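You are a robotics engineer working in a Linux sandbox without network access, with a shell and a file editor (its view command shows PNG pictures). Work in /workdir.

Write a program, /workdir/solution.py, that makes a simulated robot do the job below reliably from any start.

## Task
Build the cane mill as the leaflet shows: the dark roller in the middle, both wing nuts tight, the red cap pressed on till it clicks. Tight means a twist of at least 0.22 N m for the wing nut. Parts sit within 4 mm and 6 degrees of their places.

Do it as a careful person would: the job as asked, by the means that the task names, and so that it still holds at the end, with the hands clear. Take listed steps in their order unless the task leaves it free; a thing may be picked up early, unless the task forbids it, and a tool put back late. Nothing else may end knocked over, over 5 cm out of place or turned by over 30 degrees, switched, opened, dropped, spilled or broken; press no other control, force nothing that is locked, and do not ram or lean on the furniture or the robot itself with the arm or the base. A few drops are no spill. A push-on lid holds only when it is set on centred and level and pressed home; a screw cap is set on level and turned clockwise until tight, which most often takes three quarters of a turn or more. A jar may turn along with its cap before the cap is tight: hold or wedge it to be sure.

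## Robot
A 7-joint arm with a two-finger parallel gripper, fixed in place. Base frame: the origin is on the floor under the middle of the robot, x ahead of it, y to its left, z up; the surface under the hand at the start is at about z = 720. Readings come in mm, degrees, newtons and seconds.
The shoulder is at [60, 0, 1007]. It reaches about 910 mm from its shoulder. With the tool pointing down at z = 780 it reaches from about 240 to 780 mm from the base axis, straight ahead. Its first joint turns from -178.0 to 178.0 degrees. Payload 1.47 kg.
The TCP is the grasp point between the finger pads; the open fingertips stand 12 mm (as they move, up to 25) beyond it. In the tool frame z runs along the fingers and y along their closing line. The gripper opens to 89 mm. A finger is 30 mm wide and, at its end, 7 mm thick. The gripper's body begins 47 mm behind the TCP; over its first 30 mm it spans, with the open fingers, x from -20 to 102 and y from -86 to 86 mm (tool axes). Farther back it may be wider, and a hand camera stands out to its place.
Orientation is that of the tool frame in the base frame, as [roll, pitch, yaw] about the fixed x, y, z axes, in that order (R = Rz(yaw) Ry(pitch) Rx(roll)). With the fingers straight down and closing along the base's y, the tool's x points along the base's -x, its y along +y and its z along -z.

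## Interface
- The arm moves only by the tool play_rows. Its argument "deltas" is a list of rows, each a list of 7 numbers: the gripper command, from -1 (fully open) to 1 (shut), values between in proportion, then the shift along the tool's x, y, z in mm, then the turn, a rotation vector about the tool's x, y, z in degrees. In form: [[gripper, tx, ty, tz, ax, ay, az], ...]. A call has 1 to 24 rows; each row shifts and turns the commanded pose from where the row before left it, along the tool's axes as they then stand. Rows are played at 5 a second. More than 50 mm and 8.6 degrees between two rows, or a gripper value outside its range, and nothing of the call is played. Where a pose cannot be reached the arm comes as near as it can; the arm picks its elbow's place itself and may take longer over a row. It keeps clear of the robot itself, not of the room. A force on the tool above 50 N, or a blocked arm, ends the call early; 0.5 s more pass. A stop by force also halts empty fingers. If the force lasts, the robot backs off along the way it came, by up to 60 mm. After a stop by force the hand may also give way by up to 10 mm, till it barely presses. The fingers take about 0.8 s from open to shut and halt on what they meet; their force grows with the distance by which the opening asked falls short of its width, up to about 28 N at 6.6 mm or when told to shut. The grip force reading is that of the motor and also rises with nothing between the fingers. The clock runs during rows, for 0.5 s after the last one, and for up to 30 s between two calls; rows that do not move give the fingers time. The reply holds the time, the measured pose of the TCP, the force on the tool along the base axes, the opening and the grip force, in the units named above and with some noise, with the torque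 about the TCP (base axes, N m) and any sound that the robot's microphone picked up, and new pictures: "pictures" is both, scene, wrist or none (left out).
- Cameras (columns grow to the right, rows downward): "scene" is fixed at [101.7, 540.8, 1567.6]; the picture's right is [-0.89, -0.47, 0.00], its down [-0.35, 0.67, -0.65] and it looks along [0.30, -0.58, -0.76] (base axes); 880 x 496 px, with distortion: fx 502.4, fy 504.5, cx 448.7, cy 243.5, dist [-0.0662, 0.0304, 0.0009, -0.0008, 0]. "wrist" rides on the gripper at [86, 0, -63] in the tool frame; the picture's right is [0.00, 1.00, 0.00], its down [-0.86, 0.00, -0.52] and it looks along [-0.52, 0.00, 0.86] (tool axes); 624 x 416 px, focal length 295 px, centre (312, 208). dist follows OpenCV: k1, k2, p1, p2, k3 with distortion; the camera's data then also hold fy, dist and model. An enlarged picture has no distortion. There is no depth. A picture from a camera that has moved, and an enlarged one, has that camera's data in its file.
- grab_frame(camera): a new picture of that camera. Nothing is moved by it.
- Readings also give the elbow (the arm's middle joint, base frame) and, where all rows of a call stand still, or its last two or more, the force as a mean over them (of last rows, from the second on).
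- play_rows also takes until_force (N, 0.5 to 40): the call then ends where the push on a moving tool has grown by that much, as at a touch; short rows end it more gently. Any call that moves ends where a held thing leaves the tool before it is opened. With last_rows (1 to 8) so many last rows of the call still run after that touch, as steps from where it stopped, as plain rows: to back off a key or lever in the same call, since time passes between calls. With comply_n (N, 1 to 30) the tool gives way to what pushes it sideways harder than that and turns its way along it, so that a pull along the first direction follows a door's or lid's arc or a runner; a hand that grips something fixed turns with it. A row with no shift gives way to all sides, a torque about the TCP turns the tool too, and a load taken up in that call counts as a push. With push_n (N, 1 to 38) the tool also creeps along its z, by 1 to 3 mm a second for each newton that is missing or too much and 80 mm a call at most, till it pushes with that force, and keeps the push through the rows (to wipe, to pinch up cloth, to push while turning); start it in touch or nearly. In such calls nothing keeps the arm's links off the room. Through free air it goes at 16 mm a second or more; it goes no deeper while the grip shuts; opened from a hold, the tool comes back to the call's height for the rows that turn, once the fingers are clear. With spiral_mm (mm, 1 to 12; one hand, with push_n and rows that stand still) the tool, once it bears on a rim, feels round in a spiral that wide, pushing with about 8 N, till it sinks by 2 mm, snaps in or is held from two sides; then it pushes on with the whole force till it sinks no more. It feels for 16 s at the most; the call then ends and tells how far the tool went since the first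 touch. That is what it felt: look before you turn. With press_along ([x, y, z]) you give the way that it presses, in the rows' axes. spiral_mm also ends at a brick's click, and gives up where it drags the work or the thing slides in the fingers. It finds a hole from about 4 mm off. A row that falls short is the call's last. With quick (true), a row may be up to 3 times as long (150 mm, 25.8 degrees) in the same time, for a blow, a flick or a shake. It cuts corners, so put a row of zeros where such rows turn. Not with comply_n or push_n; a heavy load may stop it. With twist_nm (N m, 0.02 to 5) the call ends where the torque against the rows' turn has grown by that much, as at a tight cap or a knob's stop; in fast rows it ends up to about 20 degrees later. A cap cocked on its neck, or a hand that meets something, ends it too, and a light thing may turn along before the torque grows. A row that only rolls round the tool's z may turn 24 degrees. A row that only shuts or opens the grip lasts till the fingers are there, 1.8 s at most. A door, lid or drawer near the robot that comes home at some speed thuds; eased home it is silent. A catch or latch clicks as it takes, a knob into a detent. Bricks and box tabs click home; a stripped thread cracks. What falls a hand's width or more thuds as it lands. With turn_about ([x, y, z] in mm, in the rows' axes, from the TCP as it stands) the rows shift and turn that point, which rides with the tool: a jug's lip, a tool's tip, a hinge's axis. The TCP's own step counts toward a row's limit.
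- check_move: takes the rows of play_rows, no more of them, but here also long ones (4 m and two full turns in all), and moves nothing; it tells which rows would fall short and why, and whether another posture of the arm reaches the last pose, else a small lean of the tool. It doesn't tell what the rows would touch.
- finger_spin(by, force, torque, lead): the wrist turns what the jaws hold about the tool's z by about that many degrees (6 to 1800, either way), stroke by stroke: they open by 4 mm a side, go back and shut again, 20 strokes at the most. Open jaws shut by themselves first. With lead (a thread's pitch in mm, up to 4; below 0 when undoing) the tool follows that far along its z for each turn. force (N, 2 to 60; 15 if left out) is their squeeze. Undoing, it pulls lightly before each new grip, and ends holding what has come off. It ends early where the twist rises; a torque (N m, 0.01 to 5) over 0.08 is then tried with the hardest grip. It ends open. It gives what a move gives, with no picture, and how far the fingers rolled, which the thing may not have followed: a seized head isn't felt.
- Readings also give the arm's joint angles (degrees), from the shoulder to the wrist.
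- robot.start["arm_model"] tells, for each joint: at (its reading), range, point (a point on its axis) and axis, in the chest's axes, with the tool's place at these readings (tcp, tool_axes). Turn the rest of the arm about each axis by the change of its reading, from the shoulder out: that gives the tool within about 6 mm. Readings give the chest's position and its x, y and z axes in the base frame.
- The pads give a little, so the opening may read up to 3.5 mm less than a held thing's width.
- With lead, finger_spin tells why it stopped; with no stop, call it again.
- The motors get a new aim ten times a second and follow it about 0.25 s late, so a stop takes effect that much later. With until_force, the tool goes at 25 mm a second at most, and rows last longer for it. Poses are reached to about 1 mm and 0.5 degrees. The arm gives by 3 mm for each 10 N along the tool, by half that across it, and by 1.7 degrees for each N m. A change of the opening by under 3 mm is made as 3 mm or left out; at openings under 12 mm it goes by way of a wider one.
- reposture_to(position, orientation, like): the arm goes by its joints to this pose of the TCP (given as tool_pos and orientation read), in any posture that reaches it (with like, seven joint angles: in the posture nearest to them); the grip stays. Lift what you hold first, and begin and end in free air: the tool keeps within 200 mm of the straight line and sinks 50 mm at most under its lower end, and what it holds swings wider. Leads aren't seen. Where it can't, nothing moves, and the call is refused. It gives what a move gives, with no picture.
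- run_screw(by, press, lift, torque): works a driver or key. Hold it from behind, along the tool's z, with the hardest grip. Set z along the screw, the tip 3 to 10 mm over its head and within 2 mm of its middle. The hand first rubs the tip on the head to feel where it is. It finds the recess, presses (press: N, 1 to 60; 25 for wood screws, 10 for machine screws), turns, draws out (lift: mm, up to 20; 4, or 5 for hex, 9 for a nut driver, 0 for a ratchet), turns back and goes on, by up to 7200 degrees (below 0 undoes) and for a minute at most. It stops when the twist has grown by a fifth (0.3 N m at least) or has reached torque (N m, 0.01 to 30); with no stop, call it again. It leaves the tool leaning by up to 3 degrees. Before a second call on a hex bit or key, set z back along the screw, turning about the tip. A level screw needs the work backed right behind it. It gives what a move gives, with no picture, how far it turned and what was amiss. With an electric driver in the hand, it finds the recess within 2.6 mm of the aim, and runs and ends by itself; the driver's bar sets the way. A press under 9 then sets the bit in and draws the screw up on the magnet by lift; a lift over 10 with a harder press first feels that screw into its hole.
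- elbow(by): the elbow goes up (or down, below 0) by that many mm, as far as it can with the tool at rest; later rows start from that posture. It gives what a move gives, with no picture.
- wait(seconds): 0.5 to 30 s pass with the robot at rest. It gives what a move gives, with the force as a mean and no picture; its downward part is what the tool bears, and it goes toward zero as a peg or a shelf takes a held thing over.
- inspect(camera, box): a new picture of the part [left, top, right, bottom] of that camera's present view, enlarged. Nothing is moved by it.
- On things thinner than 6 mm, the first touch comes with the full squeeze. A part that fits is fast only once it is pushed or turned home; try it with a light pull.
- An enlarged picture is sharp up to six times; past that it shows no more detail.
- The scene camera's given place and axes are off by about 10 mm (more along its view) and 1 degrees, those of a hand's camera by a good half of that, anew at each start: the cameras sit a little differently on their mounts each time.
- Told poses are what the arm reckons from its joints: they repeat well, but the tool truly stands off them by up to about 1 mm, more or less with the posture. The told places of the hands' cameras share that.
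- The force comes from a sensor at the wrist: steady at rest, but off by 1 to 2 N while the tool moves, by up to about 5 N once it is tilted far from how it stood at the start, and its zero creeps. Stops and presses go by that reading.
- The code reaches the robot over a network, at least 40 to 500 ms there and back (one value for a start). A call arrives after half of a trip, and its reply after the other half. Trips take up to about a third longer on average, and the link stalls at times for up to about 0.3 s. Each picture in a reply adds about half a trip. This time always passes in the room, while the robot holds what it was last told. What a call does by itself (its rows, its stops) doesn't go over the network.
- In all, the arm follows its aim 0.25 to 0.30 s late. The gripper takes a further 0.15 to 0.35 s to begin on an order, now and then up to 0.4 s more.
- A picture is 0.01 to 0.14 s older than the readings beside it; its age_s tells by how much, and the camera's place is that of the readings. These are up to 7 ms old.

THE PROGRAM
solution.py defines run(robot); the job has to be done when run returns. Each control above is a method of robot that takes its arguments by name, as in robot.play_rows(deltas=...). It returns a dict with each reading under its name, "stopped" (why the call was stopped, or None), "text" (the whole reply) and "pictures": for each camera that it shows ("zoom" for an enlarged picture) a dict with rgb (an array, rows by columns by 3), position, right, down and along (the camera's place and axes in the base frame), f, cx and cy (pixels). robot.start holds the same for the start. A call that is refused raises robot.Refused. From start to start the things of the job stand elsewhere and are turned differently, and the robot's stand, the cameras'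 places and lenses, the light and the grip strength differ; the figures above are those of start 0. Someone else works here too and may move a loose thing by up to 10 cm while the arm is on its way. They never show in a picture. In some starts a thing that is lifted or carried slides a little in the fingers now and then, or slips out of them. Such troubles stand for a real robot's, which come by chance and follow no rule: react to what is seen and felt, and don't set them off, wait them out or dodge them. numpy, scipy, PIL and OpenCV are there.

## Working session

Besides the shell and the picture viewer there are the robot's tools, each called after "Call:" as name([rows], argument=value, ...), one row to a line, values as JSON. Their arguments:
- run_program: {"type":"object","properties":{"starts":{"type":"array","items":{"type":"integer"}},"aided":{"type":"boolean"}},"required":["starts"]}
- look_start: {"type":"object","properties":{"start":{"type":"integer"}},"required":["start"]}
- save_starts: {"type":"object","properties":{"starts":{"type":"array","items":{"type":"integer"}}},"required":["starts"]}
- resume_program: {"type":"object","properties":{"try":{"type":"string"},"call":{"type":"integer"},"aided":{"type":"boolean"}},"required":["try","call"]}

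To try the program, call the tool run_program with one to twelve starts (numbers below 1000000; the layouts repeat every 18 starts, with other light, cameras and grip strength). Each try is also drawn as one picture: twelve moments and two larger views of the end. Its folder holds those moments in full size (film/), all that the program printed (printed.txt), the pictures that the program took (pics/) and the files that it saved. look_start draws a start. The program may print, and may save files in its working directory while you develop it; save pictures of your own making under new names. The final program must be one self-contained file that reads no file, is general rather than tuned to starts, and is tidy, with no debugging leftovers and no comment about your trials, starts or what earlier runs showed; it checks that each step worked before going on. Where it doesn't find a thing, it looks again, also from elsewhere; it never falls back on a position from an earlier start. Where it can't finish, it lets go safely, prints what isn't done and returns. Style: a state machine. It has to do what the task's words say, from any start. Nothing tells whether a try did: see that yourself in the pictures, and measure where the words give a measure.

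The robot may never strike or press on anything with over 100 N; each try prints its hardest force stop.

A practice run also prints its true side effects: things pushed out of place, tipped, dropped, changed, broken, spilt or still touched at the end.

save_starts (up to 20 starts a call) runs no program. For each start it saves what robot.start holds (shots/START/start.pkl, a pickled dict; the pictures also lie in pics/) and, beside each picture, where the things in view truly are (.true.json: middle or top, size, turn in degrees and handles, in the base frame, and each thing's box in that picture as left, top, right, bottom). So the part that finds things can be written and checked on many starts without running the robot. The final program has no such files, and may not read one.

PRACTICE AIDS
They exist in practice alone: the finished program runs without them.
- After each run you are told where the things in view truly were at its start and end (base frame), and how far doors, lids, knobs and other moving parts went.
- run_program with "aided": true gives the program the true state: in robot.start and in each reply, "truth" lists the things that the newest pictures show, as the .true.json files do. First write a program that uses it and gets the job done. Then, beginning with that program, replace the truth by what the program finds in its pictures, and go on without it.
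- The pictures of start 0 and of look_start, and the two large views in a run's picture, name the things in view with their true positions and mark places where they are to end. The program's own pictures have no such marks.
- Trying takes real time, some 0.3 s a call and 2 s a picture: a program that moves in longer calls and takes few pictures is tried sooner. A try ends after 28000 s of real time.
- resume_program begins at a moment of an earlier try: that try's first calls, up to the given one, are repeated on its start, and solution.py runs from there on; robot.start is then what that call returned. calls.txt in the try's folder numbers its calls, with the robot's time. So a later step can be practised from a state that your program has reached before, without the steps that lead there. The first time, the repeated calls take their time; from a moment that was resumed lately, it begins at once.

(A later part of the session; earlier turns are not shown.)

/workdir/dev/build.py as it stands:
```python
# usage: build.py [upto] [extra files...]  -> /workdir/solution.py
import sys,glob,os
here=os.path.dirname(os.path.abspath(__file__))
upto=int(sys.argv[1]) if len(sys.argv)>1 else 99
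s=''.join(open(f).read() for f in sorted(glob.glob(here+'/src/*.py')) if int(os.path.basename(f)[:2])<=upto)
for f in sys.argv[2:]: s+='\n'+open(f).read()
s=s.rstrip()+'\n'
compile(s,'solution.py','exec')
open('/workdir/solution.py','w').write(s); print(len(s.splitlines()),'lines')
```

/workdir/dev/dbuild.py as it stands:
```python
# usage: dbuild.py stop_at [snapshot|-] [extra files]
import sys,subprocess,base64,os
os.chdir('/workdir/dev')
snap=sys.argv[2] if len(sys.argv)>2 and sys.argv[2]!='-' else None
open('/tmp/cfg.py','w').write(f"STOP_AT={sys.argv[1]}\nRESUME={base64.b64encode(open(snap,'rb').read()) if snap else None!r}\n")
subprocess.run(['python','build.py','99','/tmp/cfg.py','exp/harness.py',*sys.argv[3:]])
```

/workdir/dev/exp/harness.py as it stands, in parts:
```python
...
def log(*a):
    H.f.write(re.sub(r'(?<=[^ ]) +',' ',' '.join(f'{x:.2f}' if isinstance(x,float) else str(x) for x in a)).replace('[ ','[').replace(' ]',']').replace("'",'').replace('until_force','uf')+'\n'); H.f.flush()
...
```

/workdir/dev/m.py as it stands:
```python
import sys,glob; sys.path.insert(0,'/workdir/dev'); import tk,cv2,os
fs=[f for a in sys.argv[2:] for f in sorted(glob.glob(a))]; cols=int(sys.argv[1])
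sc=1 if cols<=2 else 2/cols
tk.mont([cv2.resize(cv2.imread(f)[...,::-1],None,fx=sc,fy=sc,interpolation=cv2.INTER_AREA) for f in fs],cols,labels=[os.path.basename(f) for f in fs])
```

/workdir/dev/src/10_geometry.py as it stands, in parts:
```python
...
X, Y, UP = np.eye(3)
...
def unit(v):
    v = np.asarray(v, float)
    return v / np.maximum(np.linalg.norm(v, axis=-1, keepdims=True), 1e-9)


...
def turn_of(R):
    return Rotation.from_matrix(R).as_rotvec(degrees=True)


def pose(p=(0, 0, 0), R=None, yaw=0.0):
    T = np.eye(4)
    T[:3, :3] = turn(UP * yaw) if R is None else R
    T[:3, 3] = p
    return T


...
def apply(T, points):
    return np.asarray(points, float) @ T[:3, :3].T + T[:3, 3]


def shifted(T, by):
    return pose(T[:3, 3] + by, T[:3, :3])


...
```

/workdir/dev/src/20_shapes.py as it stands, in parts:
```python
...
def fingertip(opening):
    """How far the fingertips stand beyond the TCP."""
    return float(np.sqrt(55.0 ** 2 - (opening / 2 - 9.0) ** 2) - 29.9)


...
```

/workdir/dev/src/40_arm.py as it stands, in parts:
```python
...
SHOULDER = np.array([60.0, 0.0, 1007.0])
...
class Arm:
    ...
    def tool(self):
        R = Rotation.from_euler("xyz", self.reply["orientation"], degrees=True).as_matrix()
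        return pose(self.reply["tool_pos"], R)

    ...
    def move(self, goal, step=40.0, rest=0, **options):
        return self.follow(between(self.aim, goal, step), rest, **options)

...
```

```bash
cd /workdir/runs/018*; grep -vE "F \[-?0.[0-9]? -?0.[0-9]? -?0.[0-9]?\]" log.txt | cut -c1-150; python /workdir/dev/m.py 2 'ov*bush.jpg'
```

```text
  89 fit bush sup 0.87 d(tool) [-0. 0.1 0.9] rot [-1. 0.6 -0.]
[0.3 -0.1 41.1] [-1.1 0. 57.]
touch 43.01
  94 t188 rows 7r z7 -> at [582.2 -80.4 810.9] e[0.9 -0.8 6.8] F [-5.3 0.4 12.7] Mz 0.00 w 20.70 
  z 42.81
  95 t191 rows 5r z4 -> at [583.8 -81.2 806.5] e[2.5 -1.6 6.4] F [-4.5 1.3 14.4] Mz 0.00 w 20.40 
  z 38.41
  96 t192 rows 5r z4 -> at [583.9 -81.1 806.5] e[2.6 -1.5 10.4] F [-3.4 0.4 16.2] Mz 0.01 w 20.70 
  z 38.41
  97 t195 rows 5r z4 -> at [584.2 -80.7 804.9] e[2.9 -1.1 12.8] F [-6.1 1.1 21.7] Mz 0.04 w 16.00 
  z 36.81
  98 t197 rows 5r z4 -> at [584.6 -80.5 802.7] e[3.3 -0.9 14.6] F [-7.6 1.3 25.2] Mz -0.01 w 19.30 
  z 34.61
  99 t199 rows 5r z4 -> at [584.6 -80.4 802.7] e[3.3 -0.8 18.6] F [-9.8 3. 30.5] Mz -0.02 w 19.30 
  z 34.61
  100 t200 rows 5r z4 -> at [584.7 -80.5 800.2] e[3.4 -0.9 20.1] F [-11.6 3.3 34.4] Mz -0.02 w 19.30 
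  z 32.11
  101 t202 rows 5r z4 -> at [585. -80.2 799.3] e[3.7 -0.6 23.2] F [-14.5 4. 40.7] Mz -0.04 w 19.30 
  z 31.21
  106 fit bush sup 0.89 d(tool) [-0.5 -0.2 0.2] rot [0.4 1.7 0.]
[-0.3 -0. 31.] [-0.5 -1.6 57.]
```

View /tmp/a.png

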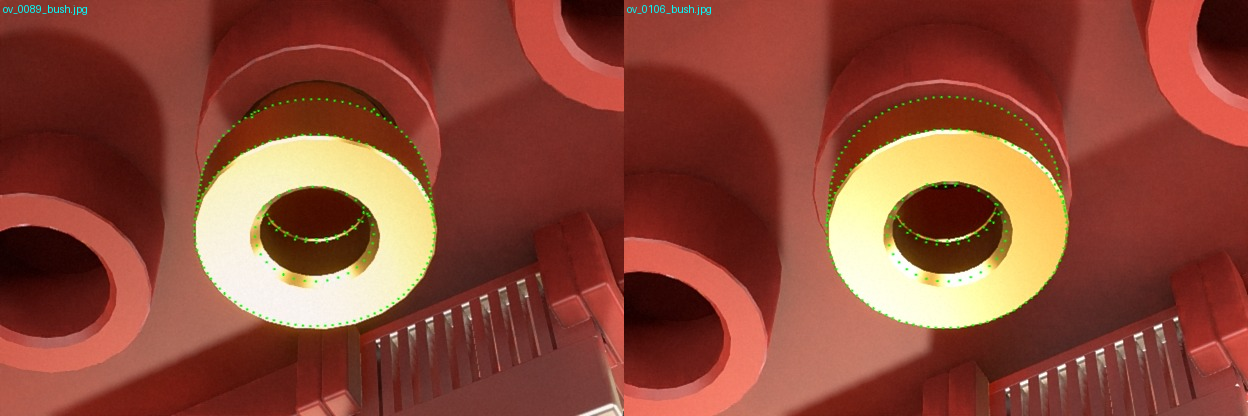

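```bash
cd /workdir/dev; cat > exp/e1.py <<'E'
def EXPERIMENT(j):
    arm=j.arm; j.plan=None; arm.jaws=0
    M=j.mill.pose; T0=arm.aim
    arm.move(shifted(T0,UP*30)); arm.aim=arm.tool
    def push(p,label):
        top=pose(p+UP*(fingertip(0)+6),T0[:3,:3]); arm.move(top); arm.move(shifted(top,-UP*10),step=2,until_force=3,rest=2)
        A=arm.aim; t0=arm.tool; out=unit((p-SHOULDER)*(1,1,0)); ax=np.c_[out,np.cross(UP,out),UP]; q0=np.array(arm.reply['joint angles'])
        for d,i in ((8,0),(16,0),(16,2),(16,4),(16,6)):
            arm.move(shifted(A,-UP*d-out*i),step=3,rest=3)
            log('X',label,d,i,'e',(arm.tool[:3,3]-arm.aim[:3,3])@ax,'mv',(arm.tool[:3,3]-t0[:3,3])@ax,'rot',(turn_of(arm.tool[:3,:3]@t0[:3,:3].T)@ax*10),'F',np.array(arm.reply['mean force'])@ax,'M',np.array(arm.reply['wrist_torque'])@ax*100,'dq',10*(np.array(arm.reply['joint angles'])-q0))
        arm.move(shifted(top,UP*150))
    push(apply(M,(0,-51,44)),'socket')
    arm.move(pose((450,-120,900),T0[:3,:3])); push(np.array((450,-120,720.)),'table')
E
python dbuild.py 7 ../runs/012_start0/snap_84.pkl exp/e1.py
```

```text
1714 lines
```

Call:
resume_program(try="017_start0", call=105)

```text
start 0: the program ran to its end; ended at 198 s after 18 calls; force stops 0; side effects: none; picture: runs/019_start0/film.png
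truly, at the start (base frame, mm): pale roller middle [516.0, 271.0, 786.0], turned 123.0 degrees; brass bush middle [480.0, 371.0, 731.0], turned 58.0 degrees; brass bush middle [491.0, 115.0, 731.0], turned 29.0 degrees; brass bush middle [407.0, 152.0, 731.0], turned 77.0 degrees; black pillar middle [373.0, -313.0, 757.0], turned 19.0 degrees; brass bush middle [347.0, 184.0, 731.0], turned -88.0 degrees; brass bush middle [466.0, 187.0, 731.0], turned 78.0 degrees; brass bush middle [411.0, 220.0, 731.0], turned -63.0 degrees; dark king roller middle [695.0, 15.0, 798.0], turned -158.0 degrees; red head beam middle [459.0, -288.0, 726.0], turned -99.0 degrees; yellow gear middle [683.0, -197.0, 731.0], turned 127.0 degrees; yellow gear middle [366.0, -419.0, 731.0], turned -114.0 degrees; black pillar middle [552.0, -520.0, 757.0], turned -103.0 degrees; yellow gear middle [467.0, -525.0, 731.0], turned 37.0 degrees; mill crank middle [344.0, -206.0, 751.0], turned 36.0 degrees; juice strainer middle [440.0, 26.0, 744.0], turned -116.0 degrees
truly, at the end (base frame, mm): pale roller middle [516.0, 271.0, 786.0], turned 123.0 degrees; brass bush middle [480.0, 371.0, 731.0], turned 58.0 degrees; brass bush middle [491.0, 115.0, 731.0], turned 29.0 degrees; brass bush middle [580.0, -80.0, 773.0], turned 21.0 degrees; black pillar middle [373.0, -313.0, 757.0], turned 19.0 degrees; brass bush middle [347.0, 184.0, 731.0], turned -88.0 degrees; brass bush middle [466.0, 187.0, 731.0], turned 78.0 degrees; brass bush middle [411.0, 220.0, 731.0], turned -63.0 degrees; dark king roller middle [695.0, 15.0, 798.0], turned -158.0 degrees; red head beam middle [459.0, -288.0, 726.0], turned -99.0 degrees; yellow gear middle [683.0, -197.0, 731.0], turned 127.0 degrees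; yellow gear middle [366.0, -419.0, 731.0], turned -114.0 degrees; black pillar middle [552.0, -520.0, 757.0], turned -103.0 degrees; yellow gear middle [467.0, -525.0, 731.0], turned 37.0 degrees; mill crank middle [344.0, -206.0, 751.0], turned 36.0 degrees; juice strainer middle [531.0, -81.0, 765.0], turned 90.0 degrees
built 1 calls 102 real 36s
```

```bash
cd /workdir/runs/019*; grep -E "^X|touch|Error" log.txt | cut -c1-190
```

```text
  87 t174 rows 7r z10 {uf: 3} -> at [581.6 -130.7 791.1] F [-0.5 0.6 0.2] Mz -0.02 w 0.00 @4: touch
X socket 8 0 e [0.5 -0. 7.] mv [0.2 0. -1.2] rot [-0.3 -1. -2.] F [-6.5 0.8 11.5] M [-11.4 8.5 -9.] dq [1. 3. -1. 0. 0. -3. 1.]
X socket 16 0 e [0.5 -0. 14.9] mv [0.2 0. -1.3] rot [-0. -0. -2.] F [-14. 0.1 27.6] M [-7.3 37.3 -8.] dq [2. 4. -1. -2. 0. -2. 2.]
X socket 16 2 e [2.5 -0. 14.9] mv [0.2 0. -1.3] rot [-0. -0. -2.] F [-10.5 0. 26.2] M [-10.2 44.9 -8.] dq [2. 4. -1. -1. 0. -2. 2.]
X socket 16 4 e [4.4 -0. 15.] mv [0.1 0. -1.2] rot [0.4 -2.2 -1.] F [-5.6 0.4 24.1] M [3.6 47.3 -9.] dq [0. 2. 0. 1. 1. -5. 0.]
X socket 16 6 e [6.3 -0.1 15.] mv [0. 0. -1.2] rot [2.1 -3.7 -0.9] F [-2.2 0.2 22.5] M [2.7 38.8 -4.] dq [-1. 1. 0. 3. 2. -7. -2.]
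  96 t188 rows 7r z10 {uf: 3} -> at [451.5 -119.3 745.7] F [0.2 0.1 -0.1] Mz 0.00 w 0.00 @4: touch
X table 8 0 e [1.4 1.1 7.6] mv [0.2 -0. -0.2] rot [-0.3 3.1 -0.] F [-5.5 -1.1 18.2] M [0.1 47.1 3.] dq [0. 3. 0. -4. 0. 5. 0.]
X table 16 0 e [1.6 1. 15.5] mv [0.3 -0.1 -0.3] rot [1.3 5.9 0.] F [-11.7 -0.1 36.9] M [8.5 81.1 0.] dq [-2. 5. 1. -7. 3. 9. -3.]
X table 16 2 e [3.5 1. 15.5] mv [0.2 -0.1 -0.3] rot [1.9 3.7 0.] F [-9.3 -0.2 35.7] M [11. 79.8 1.] dq [-2. 4. 2. -6. 3. 7. -4.]
X table 16 4 e [5.4 1. 15.6] mv [0.1 -0.1 -0.2] rot [1. -0.2 0.] F [-6.4 -1.3 33.9] M [1.2 67.3 5.] dq [-1. 2. 1. -2. 2. 1. -3.]
X table 16 6 e [7.1 1.1 15.7] mv [-0.1 -0. -0.1] rot [1.3 -3.4 0.] F [-3.1 -0.4 32.] M [6.3 54.3 1.] dq [-2. 1. 2. 2. 3. -5. -4.]
```

```bash
cd /workdir; ls; ls dev dev/src dev/exp; wc -l dev/src/*.py; ls runs
```

```text
dev
pics
runs
shots
solution.py
start0
dev:
build.py
dbuild.py
exp
findtest.py
he0.pkl
m.py
mini.py
mont.py
orth.py
plantest.py
seats.sh
shapefit.py
showv.py
src
survey
tk.py
views0.pkl
views1.pkl

dev/exp:
e1.py
harness.py
survey1.py

dev/src:
10_geometry.py
20_shapes.py
25_kinds.py
30_vision.py
35_finding.py
40_arm.py
45_planning.py
50_job.py
  242 dev/src/10_geometry.py
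   97 dev/src/20_shapes.py
  103 dev/src/25_kinds.py
  200 dev/src/30_vision.py
  265 dev/src/35_finding.py
  178 dev/src/40_arm.py
  210 dev/src/45_planning.py
  299 dev/src/50_job.py
 1594 total
002_start0
003_start2
004_start0
005_start0
006_start0
007_start0
008_start0
009_start0
009_start1
009_start2
009_start3
009_start4
009_start5
010_start10
010_start11
010_start12
010_start13
010_start14
010_start15
010_start16
010_start17
010_start6
010_start7
010_start8
010_start9
011_start0
012_start0
013_start0
014_start0
015_start0
016_start0
017_start0
018_start0
019_start0
```

```bash
cd /workdir/dev; cat src/10_geometry.py src/20_shapes.py src/25_kinds.py
```

```text
import enum
import functools
import itertools
from dataclasses import dataclass

import cv2
import numpy as np
from scipy import ndimage
from scipy.optimize import least_squares
from scipy.spatial import cKDTree
from scipy.spatial.transform import Rotation


class Trouble(Exception):
    """A step did not work out."""


# --------------------------------------------------------------------------------------
# Poses (4 x 4 matrices, mm and degrees) and solid shapes
# --------------------------------------------------------------------------------------

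X, Y, UP = np.eye(3)


def wrap(angle, period=360.0):
    return (angle + period / 2) % period - period / 2


def unit(v):
    v = np.asarray(v, float)
    return v / np.maximum(np.linalg.norm(v, axis=-1, keepdims=True), 1e-9)


def heading(v):
    return float(np.degrees(np.arctan2(v[1], v[0])))


def angle_between(a, b):
    return float(np.degrees(np.arccos(np.clip(unit(a) @ unit(b), -1, 1))))


def turn(rotvec):
    return Rotation.from_rotvec(np.asarray(rotvec, float), degrees=True).as_matrix()


def turn_of(R):
    return Rotation.from_matrix(R).as_rotvec(degrees=True)


def pose(p=(0, 0, 0), R=None, yaw=0.0):
    T = np.eye(4)
    T[:3, :3] = turn(UP * yaw) if R is None else R
    T[:3, 3] = p
    return T


def inverse(T):
    return pose(-T[:3, :3].T @ T[:3, 3], T[:3, :3].T)


def apply(T, points):
    return np.asarray(points, float) @ T[:3, :3].T + T[:3, 3]


def shifted(T, by):
    return pose(T[:3, 3] + by, T[:3, :3])


def turned(T, rotvec, about):
    """The pose T turned about a point, both given in T's parent frame."""
    R = turn(rotvec)
    return pose(about + R @ (T[:3, 3] - about), R @ T[:3, :3])


def circle(r, x=0.0, y=0.0, sides=32):
    a = np.arange(sides) * 2 * np.pi / sides
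    return np.c_[x + r * np.cos(a), y + r * np.sin(a)]


def rect(x0, x1, y0, y1):
    (x0, x1), (y0, y1) = sorted((x0, x1)), sorted((y0, y1))
    return np.array([[x0, y0], [x1, y0], [x1, y1], [x0, y1]], float)


def square(side):
    return rect(-side / 2, side / 2, -side / 2, side / 2)


def side_normals(outline):
    d = unit(np.roll(outline, -1, 0) - outline)
    return np.c_[d[:, 1], -d[:, 0], np.zeros(len(d))]


class Solid:
    """A convex, anticlockwise outline drawn out along z, with or without a through hole."""

    def __init__(self, outline, z0, z1, paint, hole=None, frame=np.eye(4)):
        self.outline, self.z0, self.z1 = np.asarray(outline, float), z0, z1
        self.paint, self.hole, self.frame = paint, hole, frame
        self.corners = apply(frame, [(*p, z) for z in (z0, z1) for p in self.outline])
        self.faces = self._planes(self.outline, [(0, 0, 1, z1), (0, 0, -1, -z0)])
        self.hole_faces = None if hole is None else self._planes(hole, [])

    def _planes(self, outline, ends):
        n = side_normals(outline)
        planes = np.array([*np.c_[n, np.sum(n[:, :2] * outline, 1)], *ends])
        n = planes[:, :3] @ self.frame[:3, :3].T
        return n, planes[:, 3] + n @ self.frame[:3, 3]

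    def edges(self, spacing):
        """Samples on the edges: rows of point, direction, both faces' normals, sharpness."""
        rows = []
        for outline, sign in ((self.outline, 1), (self.hole, -1)):
            if outline is None:
                continue
            normals, sharp = sign * side_normals(outline), len(outline) < 12
            for i, (a, b) in enumerate(zip(outline, np.roll(outline, -1, 0))):
                lines = [((*a, self.z1), (*b, self.z1), UP, True),
                         ((*a, self.z0), (*b, self.z0), -UP, True)]
                if sign > 0:
                    lines.append(((*a, self.z0), (*a, self.z1), normals[i - 1], sharp))
                for start, end, other, is_sharp in lines:
                    run = np.subtract(end, start)
                    count = max(1, int(round(np.linalg.norm(run) / spacing)))
                    for t in (np.arange(count) + 0.5) / count:
                        rows.append([*(start + t * run), *unit(run), *normals[i], *other, is_sharp])
        rows = np.array(rows, float)
        for k in range(0, 12, 3):
            rows[:, k:k + 3] = rows[:, k:k + 3] @ self.frame[:3, :3].T
        rows[:, :3] += self.frame[:3, 3]
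        return rows

    def blocks(self, points, eye):
        """Which of the points this solid hides from the eye."""
        rays = unit(eye - points)

        def span(normals, offsets):
            rate = rays @ normals.T
            rate[np.abs(rate) < 1e-9] = 1e-9
            t = (offsets - points @ normals.T) / rate
            return np.where(rate < 0, t, -1e9).max(1), np.where(rate > 0, t, 1e9).min(1)

        enter, leave = span(*self.faces)
        enter = np.maximum(enter, 0.0)
        leave = np.minimum(leave, np.linalg.norm(eye - points, axis=1))
        through = leave - enter
        if self.hole is not None:
            h0, h1 = span(*self.hole_faces)
            through -= np.maximum(0.0, np.minimum(leave, h1) - np.maximum(enter, h0))
        return through > 0.8

    def distance(self, points):
        """Distance of the points from the solid with its hole filled; below 0 inside."""
        d = points @ self.faces[0].T - self.faces[1]
        side, end = d[:, :-2].max(1), d[:, -2:].max(1)
        return np.where((side > 0) & (end > 0), np.hypot(side, end), np.maximum(side, end))


def box(x0, x1, y0, y1, z0, z1, paint):
    return Solid(rect(x0, x1, y0, y1), z0, z1, paint)


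def disc(r, z0, z1, paint, bore=None, x=0.0, y=0.0):
    return Solid(circle(r, x, y), z0, z1, paint, None if bore is None else circle(bore, x, y))


class Shape:
    """A rigid thing made of solids."""

    def __init__(self, solids, spacing=2.0):
        self.solids, self.spacing = solids, spacing
        self.corners = np.vstack([s.corners for s in solids])
        self.middle = (self.corners.min(0) + self.corners.max(0)) / 2
        self.radius = float(np.linalg.norm(self.corners - self.middle, axis=1).max())

    def edges(self):
        """The solids' edge samples, less those that lie in a joint between two solids."""
        rows = np.vstack([s.edges(self.spacing) for s in self.solids])
        p, n1, n2 = rows[:, :3], rows[:, 6:9], rows[:, 9:12]
        free = [self.distance(p + 0.3 * (a * n1 + b * n2), holes=True) > 0
                for a, b in ((1, 1), (1, -1), (-1, 1))]
        seam = free[0] & (free[1] != free[2]) | ~free[0] & ~free[1] & ~free[2]
        return rows[~seam | (rows[:, 12] == 0) & free[0]]

    def samples(self):
        """Points a few mm apart on the edges."""
        points = self.edges[:, :3]
        return points[np.unique(np.round(points / 3.5), axis=0, return_index=True)[1]]

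    def nearest(self, points, most):
        """The least distance of the points from the shape, counted up to most."""
        half = np.ptp(self.corners, axis=0) / 2
        points = points[np.all(np.abs(points - self.middle) < half + most, axis=1)]
        return min(most, self.distance(points).min()) if len(points) else most

    def distance(self, points, holes=False):
        nearest = np.full(len(points), 1e9)
        for s in self.solids:
            d = s.distance(points)
            if holes and s.hole is not None:
                d = np.maximum(d, -(points @ s.hole_faces[0].T - s.hole_faces[1]).max(1))
            nearest = np.minimum(nearest, d)
        return nearest

    def hides(self, points, eye):
        rays = unit(eye - points)
        near = np.linalg.norm(np.cross(self.middle - points, rays), axis=1) < self.radius
        hidden = np.zeros(len(points), bool)
        for s in self.solids:
            todo = np.flatnonzero(near & ~hidden)
            if not len(todo):
                break
            hidden[todo] = s.blocks(points[todo], eye)
        return hidden

    def seen_edges(self, eye):
        """Indices of the edge samples that show from the eye (in the shape's own frame)."""
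        e = self.edges
        rays = eye - e[:, :3]
        a, b = np.sum(rays * e[:, 6:9], 1) > 0, np.sum(rays * e[:, 9:12], 1) > 0
        index = np.flatnonzero(np.where(e[:, 12] > 0, a | b, a != b))
        lifted = e[index, :3] + 0.1 * (e[index, 6:9] + e[index, 9:12])
        return index[~self.hides(lifted, eye)]


def gap(a, b, most):
    """The distance between two bodies, each a (shape, pose), counted up to most."""
    (first, second), T = (a[0], b[0]), inverse(b[1]) @ a[1]
    if np.linalg.norm(apply(T, first.middle) - second.middle) > first.radius + second.radius + most:
        return most
    return min(second.nearest(apply(T, first.samples), most),
               first.nearest(apply(inverse(T), second.samples), most))


def heights(body):
    """The lowest and the highest level of a body."""
    z = apply(body[1], body[0].corners)[:, 2]
    return z.min(), z.max()


# --------------------------------------------------------------------------------------
# The kit, the hand and what else stands on the table
# --------------------------------------------------------------------------------------

TABLE = 720.0
SOCKET_PITCH, STUD_Y, SLOT_X, RACK_PITCH = 51.0, 106.0, -49.5, 78.0
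SIDES = (1, -1)


def base_shape():
    """x points away from the spout, y along the row of sockets."""
    solids = [box(-62, 62, -150, 150, 0, 12, "plate"), box(-52, 52, -130, 130, 12, 25, "red"),
              box(47, 52, -130, 130, 25, 40, "red"), box(-87, -52, -22, 22, 22, 25, "red")]
    solids += [disc(18, 25, 44, "red", bore=11, y=k * SOCKET_PITCH) for k in (-1, 0, 1)]
    for s in SIDES:
        solids += [box(-52, 47, s * 125, s * 130, 25, 40, "red"),
                   box(-52, -47, s * 28, s * 125, 25, 40, "red"),
                   box(-87, -57.9, s * 18, s * 22, 25, 34, "red"),
                   box(SLOT_X - 8.4, SLOT_X + 8.4, s * 22.8, s * 28, 25, 46, "red"),
                   box(SLOT_X - 8.4, SLOT_X - 2.6, s * 18, s * 22.8, 25, 46, "red"),
                   box(SLOT_X + 2.6, SLOT_X + 8.4, s * 18, s * 22.8, 25, 46, "red"),
                   disc(14, 25, 44, "red", y=s * STUD_Y), disc(4, 44, 142, "steel", y=s * STUD_Y)]
    return Shape(solids)


def roller_shape(paint, square_top, pin_top=None):
    solids = [disc(24, 22, 82, paint), disc(7, 0, 22, "steel"), disc(7, 82, 107, "steel"),
              Solid(square(9.6), 107, square_top, "steel")]
    return Shape(solids + ([disc(3.4, square_top, pin_top, "steel")] if pin_top else []), 1.5)


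def beam_shape():
    return Shape([disc(21, 0, 12, "red", bore=11, x=k * SOCKET_PITCH) for k in (-1, 0, 1)]
                 + [disc(15, 0, 12, "red", bore=4.5, x=s * STUD_Y) for s in SIDES]
                 + [box(s * a, s * b, -13.7, 13.7, 0, 12, "red")
                    for s in SIDES for a, b in ((15, 36), (66, 100))])


def gear_shape():
    tooth = [(18.9, -3.5), (25, -2.7), (28.7, -1.2), (28.7, 1.2), (25, 2.7), (18.9, 3.5)]
    return Shape([Solid(circle(19.9), 0, 11.6, "yellow", square(10.2)),
                  Solid(circle(13.4), 11.6, 22, "yellow", square(10.2))]
                 + [Solid(tooth, 0, 11.6, "yellow", frame=pose(yaw=30 * k)) for k in range(12)], 1.5)


def nut_shape():
    wing = [(7, 2.6), (16.6, 7.8), (21.6, 17), (21, 22), (18.7, 24.3), (12.4, 24.2), (7, 12.4)]
    return Shape([disc(9.3, 0, 12.8, "steel", bore=4.2)]
                 + [Solid(wing, -2.5, 2.5, "steel", frame=pose(yaw=a) @ pose(R=turn(X * 90)))
                    for a in (0, 180)], 1.0)


BASE, BEAM, GEAR, NUT = base_shape(), beam_shape(), gear_shape(), nut_shape()
KING, PALE = roller_shape("dark", 145, 156), roller_shape("wood", 132)
BUSH = Shape([disc(15.9, 14.4, 23, "brass", bore=7.9), disc(10.2, 0, 14.4, "brass", bore=7.3)], 1.2)
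PILLAR = Shape([disc(12.4, 0, 75, "black", bore=5.0)], 1.5)
CAP = Shape([disc(10.3, 0, 12.5, "red")], 1.0)
STRAINER = Shape([box(-22.5, 22.5, -1.8, 1.8, 0, 38, "steel")], 1.0)
CRANK = Shape([Solid(square(24), 0, 16, "black", square(10.2)), box(12, 82, -8.6, 8.6, 7, 15, "black"),
               disc(11, 0, 16, "black", x=88), disc(10.8, 16, 60, "wood", x=88)], 1.5)
HOLDER = Shape([Solid(rect(-32, 32, -18, 18), 0, 16.3, "wood", rect(-24, 24, -3, 3))])
RACK = Shape([Solid(rect(-35, 35, y - 39 + 2 * (y < 0), y + 39 - 2 * (y > 0)), 0, 28, "wood",
                    circle(7.2, 0, y)) for y in (-RACK_PITCH, 0, RACK_PITCH)], 3.0)
LEAFLET = Shape([Solid(rect(0, 302, -208, 208), -3, 0, "paper", frame=pose((0, 0, 8), turn(Y * -60)))], 6.0)
ROBOT_COLUMN = Shape([disc(70, 500, 1090, "paper", x=60)], 10.0)

NOMINAL_HAND_EYE = pose((86.0, 0.0, -63.7), turn((0, -31.14, 0)) @ turn((0, 0, 90)))


def fingertip(opening):
    """How far the fingertips stand beyond the TCP."""
    return float(np.sqrt(55.0 ** 2 - (opening / 2 - 9.0) ** 2) - 29.9)


@functools.lru_cache(maxsize=64)
def finger_shape(opening, grown=0.0):
    """Both fingers, in the tool's frame."""
    tip, inner = fingertip(opening), opening / 2
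    return Shape([solid for s in SIDES for solid in (
        box(-15 - grown, 15 + grown, s * (inner - grown), s * (inner + 7 + grown),
            tip - 40, tip + grown, "black"),
        box(-9 - grown, 9 + grown, s * (inner + 4), s * (inner + 14 + grown),
            tip - 45, tip - 6, "black"),
        box(-15 - grown, 15 + grown, s * (inner + 2), s * (inner + 36), tip - 70, tip - 38, "black"))])


@functools.lru_cache(maxsize=64)
def hand_shape(opening):
    """The hand behind the fingers: knuckles, palm, body and camera."""
    inner = opening / 2
    knuckles = [box(-8, 8, s * (inner + 2), s * max(inner + 42, 56), -100, fingertip(opening) - 60, "black")
                for s in SIDES]
    return Shape(knuckles + [box(*limits, "black") for limits in (
        (-20, 20, -50, 50, -80, -47), (-38, 38, -50, 50, -160, -80), (-52, -27, -17, 17, -120, -80),
        (72, 106, -16, 16, -85, -50), (30, 85, -8, 8, -115, -70))], 4.0)


@dataclass(frozen=True)
class Grip:
    """Where the pads can take a part: round a point, closing along the part's x or y."""
    at: tuple
    width: float
    bites: tuple            # how far the fingertips may reach past that point, best first
    across: tuple = (0, 1, 0)
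    round: bool = False     # whether they may close along any other level line, too


@dataclass(frozen=True, eq=False)
class Kind:
    name: str
    shape: Shape
    count: int = 1
    period: int = 0         # the turn about its z after which it is the same; 0 if it is round
    rests: tuple = (0,)     # how it may lie, as turns about its x; the usual way first
    grips: tuple = ()       # the first is the one to build it in with


@dataclass(eq=False)
class Thing:
    kind: Kind
    pose: np.ndarray
    built_in: bool = False

    @property
    def body(self):
        return self.kind.shape, self.pose

    @property
    def middle(self):
        return apply(self.pose, self.kind.shape.middle)

    @property
    def tilt(self):
        return angle_between(self.pose[:3, 2], UP)


def roller_kind(name, shape, count):
    return Kind(name, shape, count, 90, (0, 90, 75, 60, 45),
                (Grip((0, 0, 122), 9.6, (11,)), Grip((0, 0, 60), 48, (12, 7), round=True)))


MILL = Kind("base", BASE, period=360)
STAND, SHEET = Kind("rack", RACK, period=180), Kind("leaflet", LEAFLET, period=360)
BLOCK = Kind("strainer holder", HOLDER, period=180)
STRAINERS = Kind("strainer", STRAINER, 1, 180, (0, 90),
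                 (Grip((0, 0, 32), 3.6, (8,)), Grip((0, 0, 30), 45, (5, 1), (1, 0, 0))))
BUSHES = Kind("bush", BUSH, 6, 0, (0, 180, 90, 68), (Grip((0, 0, 18.7), 31.8, (8, 2.8), round=True),))
KINGS, PALES = roller_kind("dark roller", KING, 1), roller_kind("pale roller", PALE, 2)
PILLARS = Kind("pillar", PILLAR, 2, 0, (0, 90), (Grip((0, 0, 60), 24.8, (12, 6), round=True),))
BEAMS = Kind("head beam", BEAM, 1, 180, (0,), (Grip((0, 0, 6), 42, (4,)),
                                               *(Grip((s * 51, 0, 6), 42, (4,), round=True) for s in SIDES)))
NUTS = Kind("wing nut", NUT, 2, 180, (90, 0, 180),
            (Grip((0, 0, 19), 5, (4.5,)), Grip((0, 0, 19), 43, (7, 5), (1, 0, 0))))
GEARS = Kind("gear", GEAR, 3, 90, (0, 180),
             (Grip((0, 0, 18), 26.8, (5, 2), round=True), Grip((0, 0, 7), 57.4, (5, 2), round=True)))
CRANKS = Kind("crank", CRANK, 1, 360, (0, 90, -90),
              (Grip((0, 0, 8), 24, (5.5,)), Grip((88, 0, 40), 21.6, (10, 5), round=True)))
CAPS = Kind("red cap", CAP, 1, 0, (0, 90, 180), (Grip((0, 0, 7), 20.6, (4, 2), round=True),))
PARTS = (GEARS, BEAMS, CRANKS, PILLARS, KINGS, PALES, BUSHES, CAPS, STRAINERS, NUTS)


def resting(shape, R, x=0.0, y=0.0, level=TABLE):
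    """The pose of a shape that rests on a level, turned by R, with its middle over x, y."""
    middle = R @ shape.middle
    return pose((x - middle[0], y - middle[1], level - (shape.corners @ R[2]).min()), R)


@dataclass(frozen=True, eq=False)
class Step:
    """A step of the leaflet."""
    name: str
    kind: Kind
    place: np.ndarray       # in the base's frame
    entries: tuple          # the heights over its place at which the part meets a rim or a tip
    on_shaft: bool = False  # whether it goes over a roller's shaft


def leaflet_steps():
    rows = (("middle", 0), ("left", 1), ("right", -1))

    def at(row, z):
        """Neighbouring gears mesh when their squares differ by half a tooth."""
        return pose((0, row * SOCKET_PITCH, z), yaw=15 * abs(row))

    return [
        Step("strainer", STRAINERS, pose((SLOT_X, 0, 25), yaw=90), (21,)),
        *(Step(f"{n} lower bush", BUSHES, at(k, 29.6), (14.4,)) for n, k in rows),
        *(Step(f"{n} roller", PALES if k else KINGS, at(k, 31), (22,)) for n, k in rows),
        *(Step(f"{n} pillar", PILLARS, pose((0, k * STUD_Y, 44)), (98,)) for n, k in rows[1:]),
        Step("head beam", BEAMS, pose((0, 0, 119), yaw=90), (68, 23)),
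        *(Step(f"{n} upper bush", BUSHES, at(k, 116.6), (46.4, 21.4, 14.4) if k else (70.4, 59.4, 21.4, 14.4),
               on_shaft=True) for n, k in rows),
        *(Step(f"{n} wing nut", NUTS, pose((0, k * STUD_Y, 131)), (11,)) for n, k in rows[1:]),
        *(Step(f"{n} gear", GEARS, at(k, 139.5), (23.5, 11.6) if k else (47.5, 36.5), on_shaft=True)
          for n, k in rows),
        Step("crank", CRANKS, pose((0, 0, 161.5), yaw=180), (25.5, 14.5), on_shaft=True),
        Step("red cap", CAPS, pose((0, 0, 177.5)), (9.5,), on_shaft=True),
    ]
```

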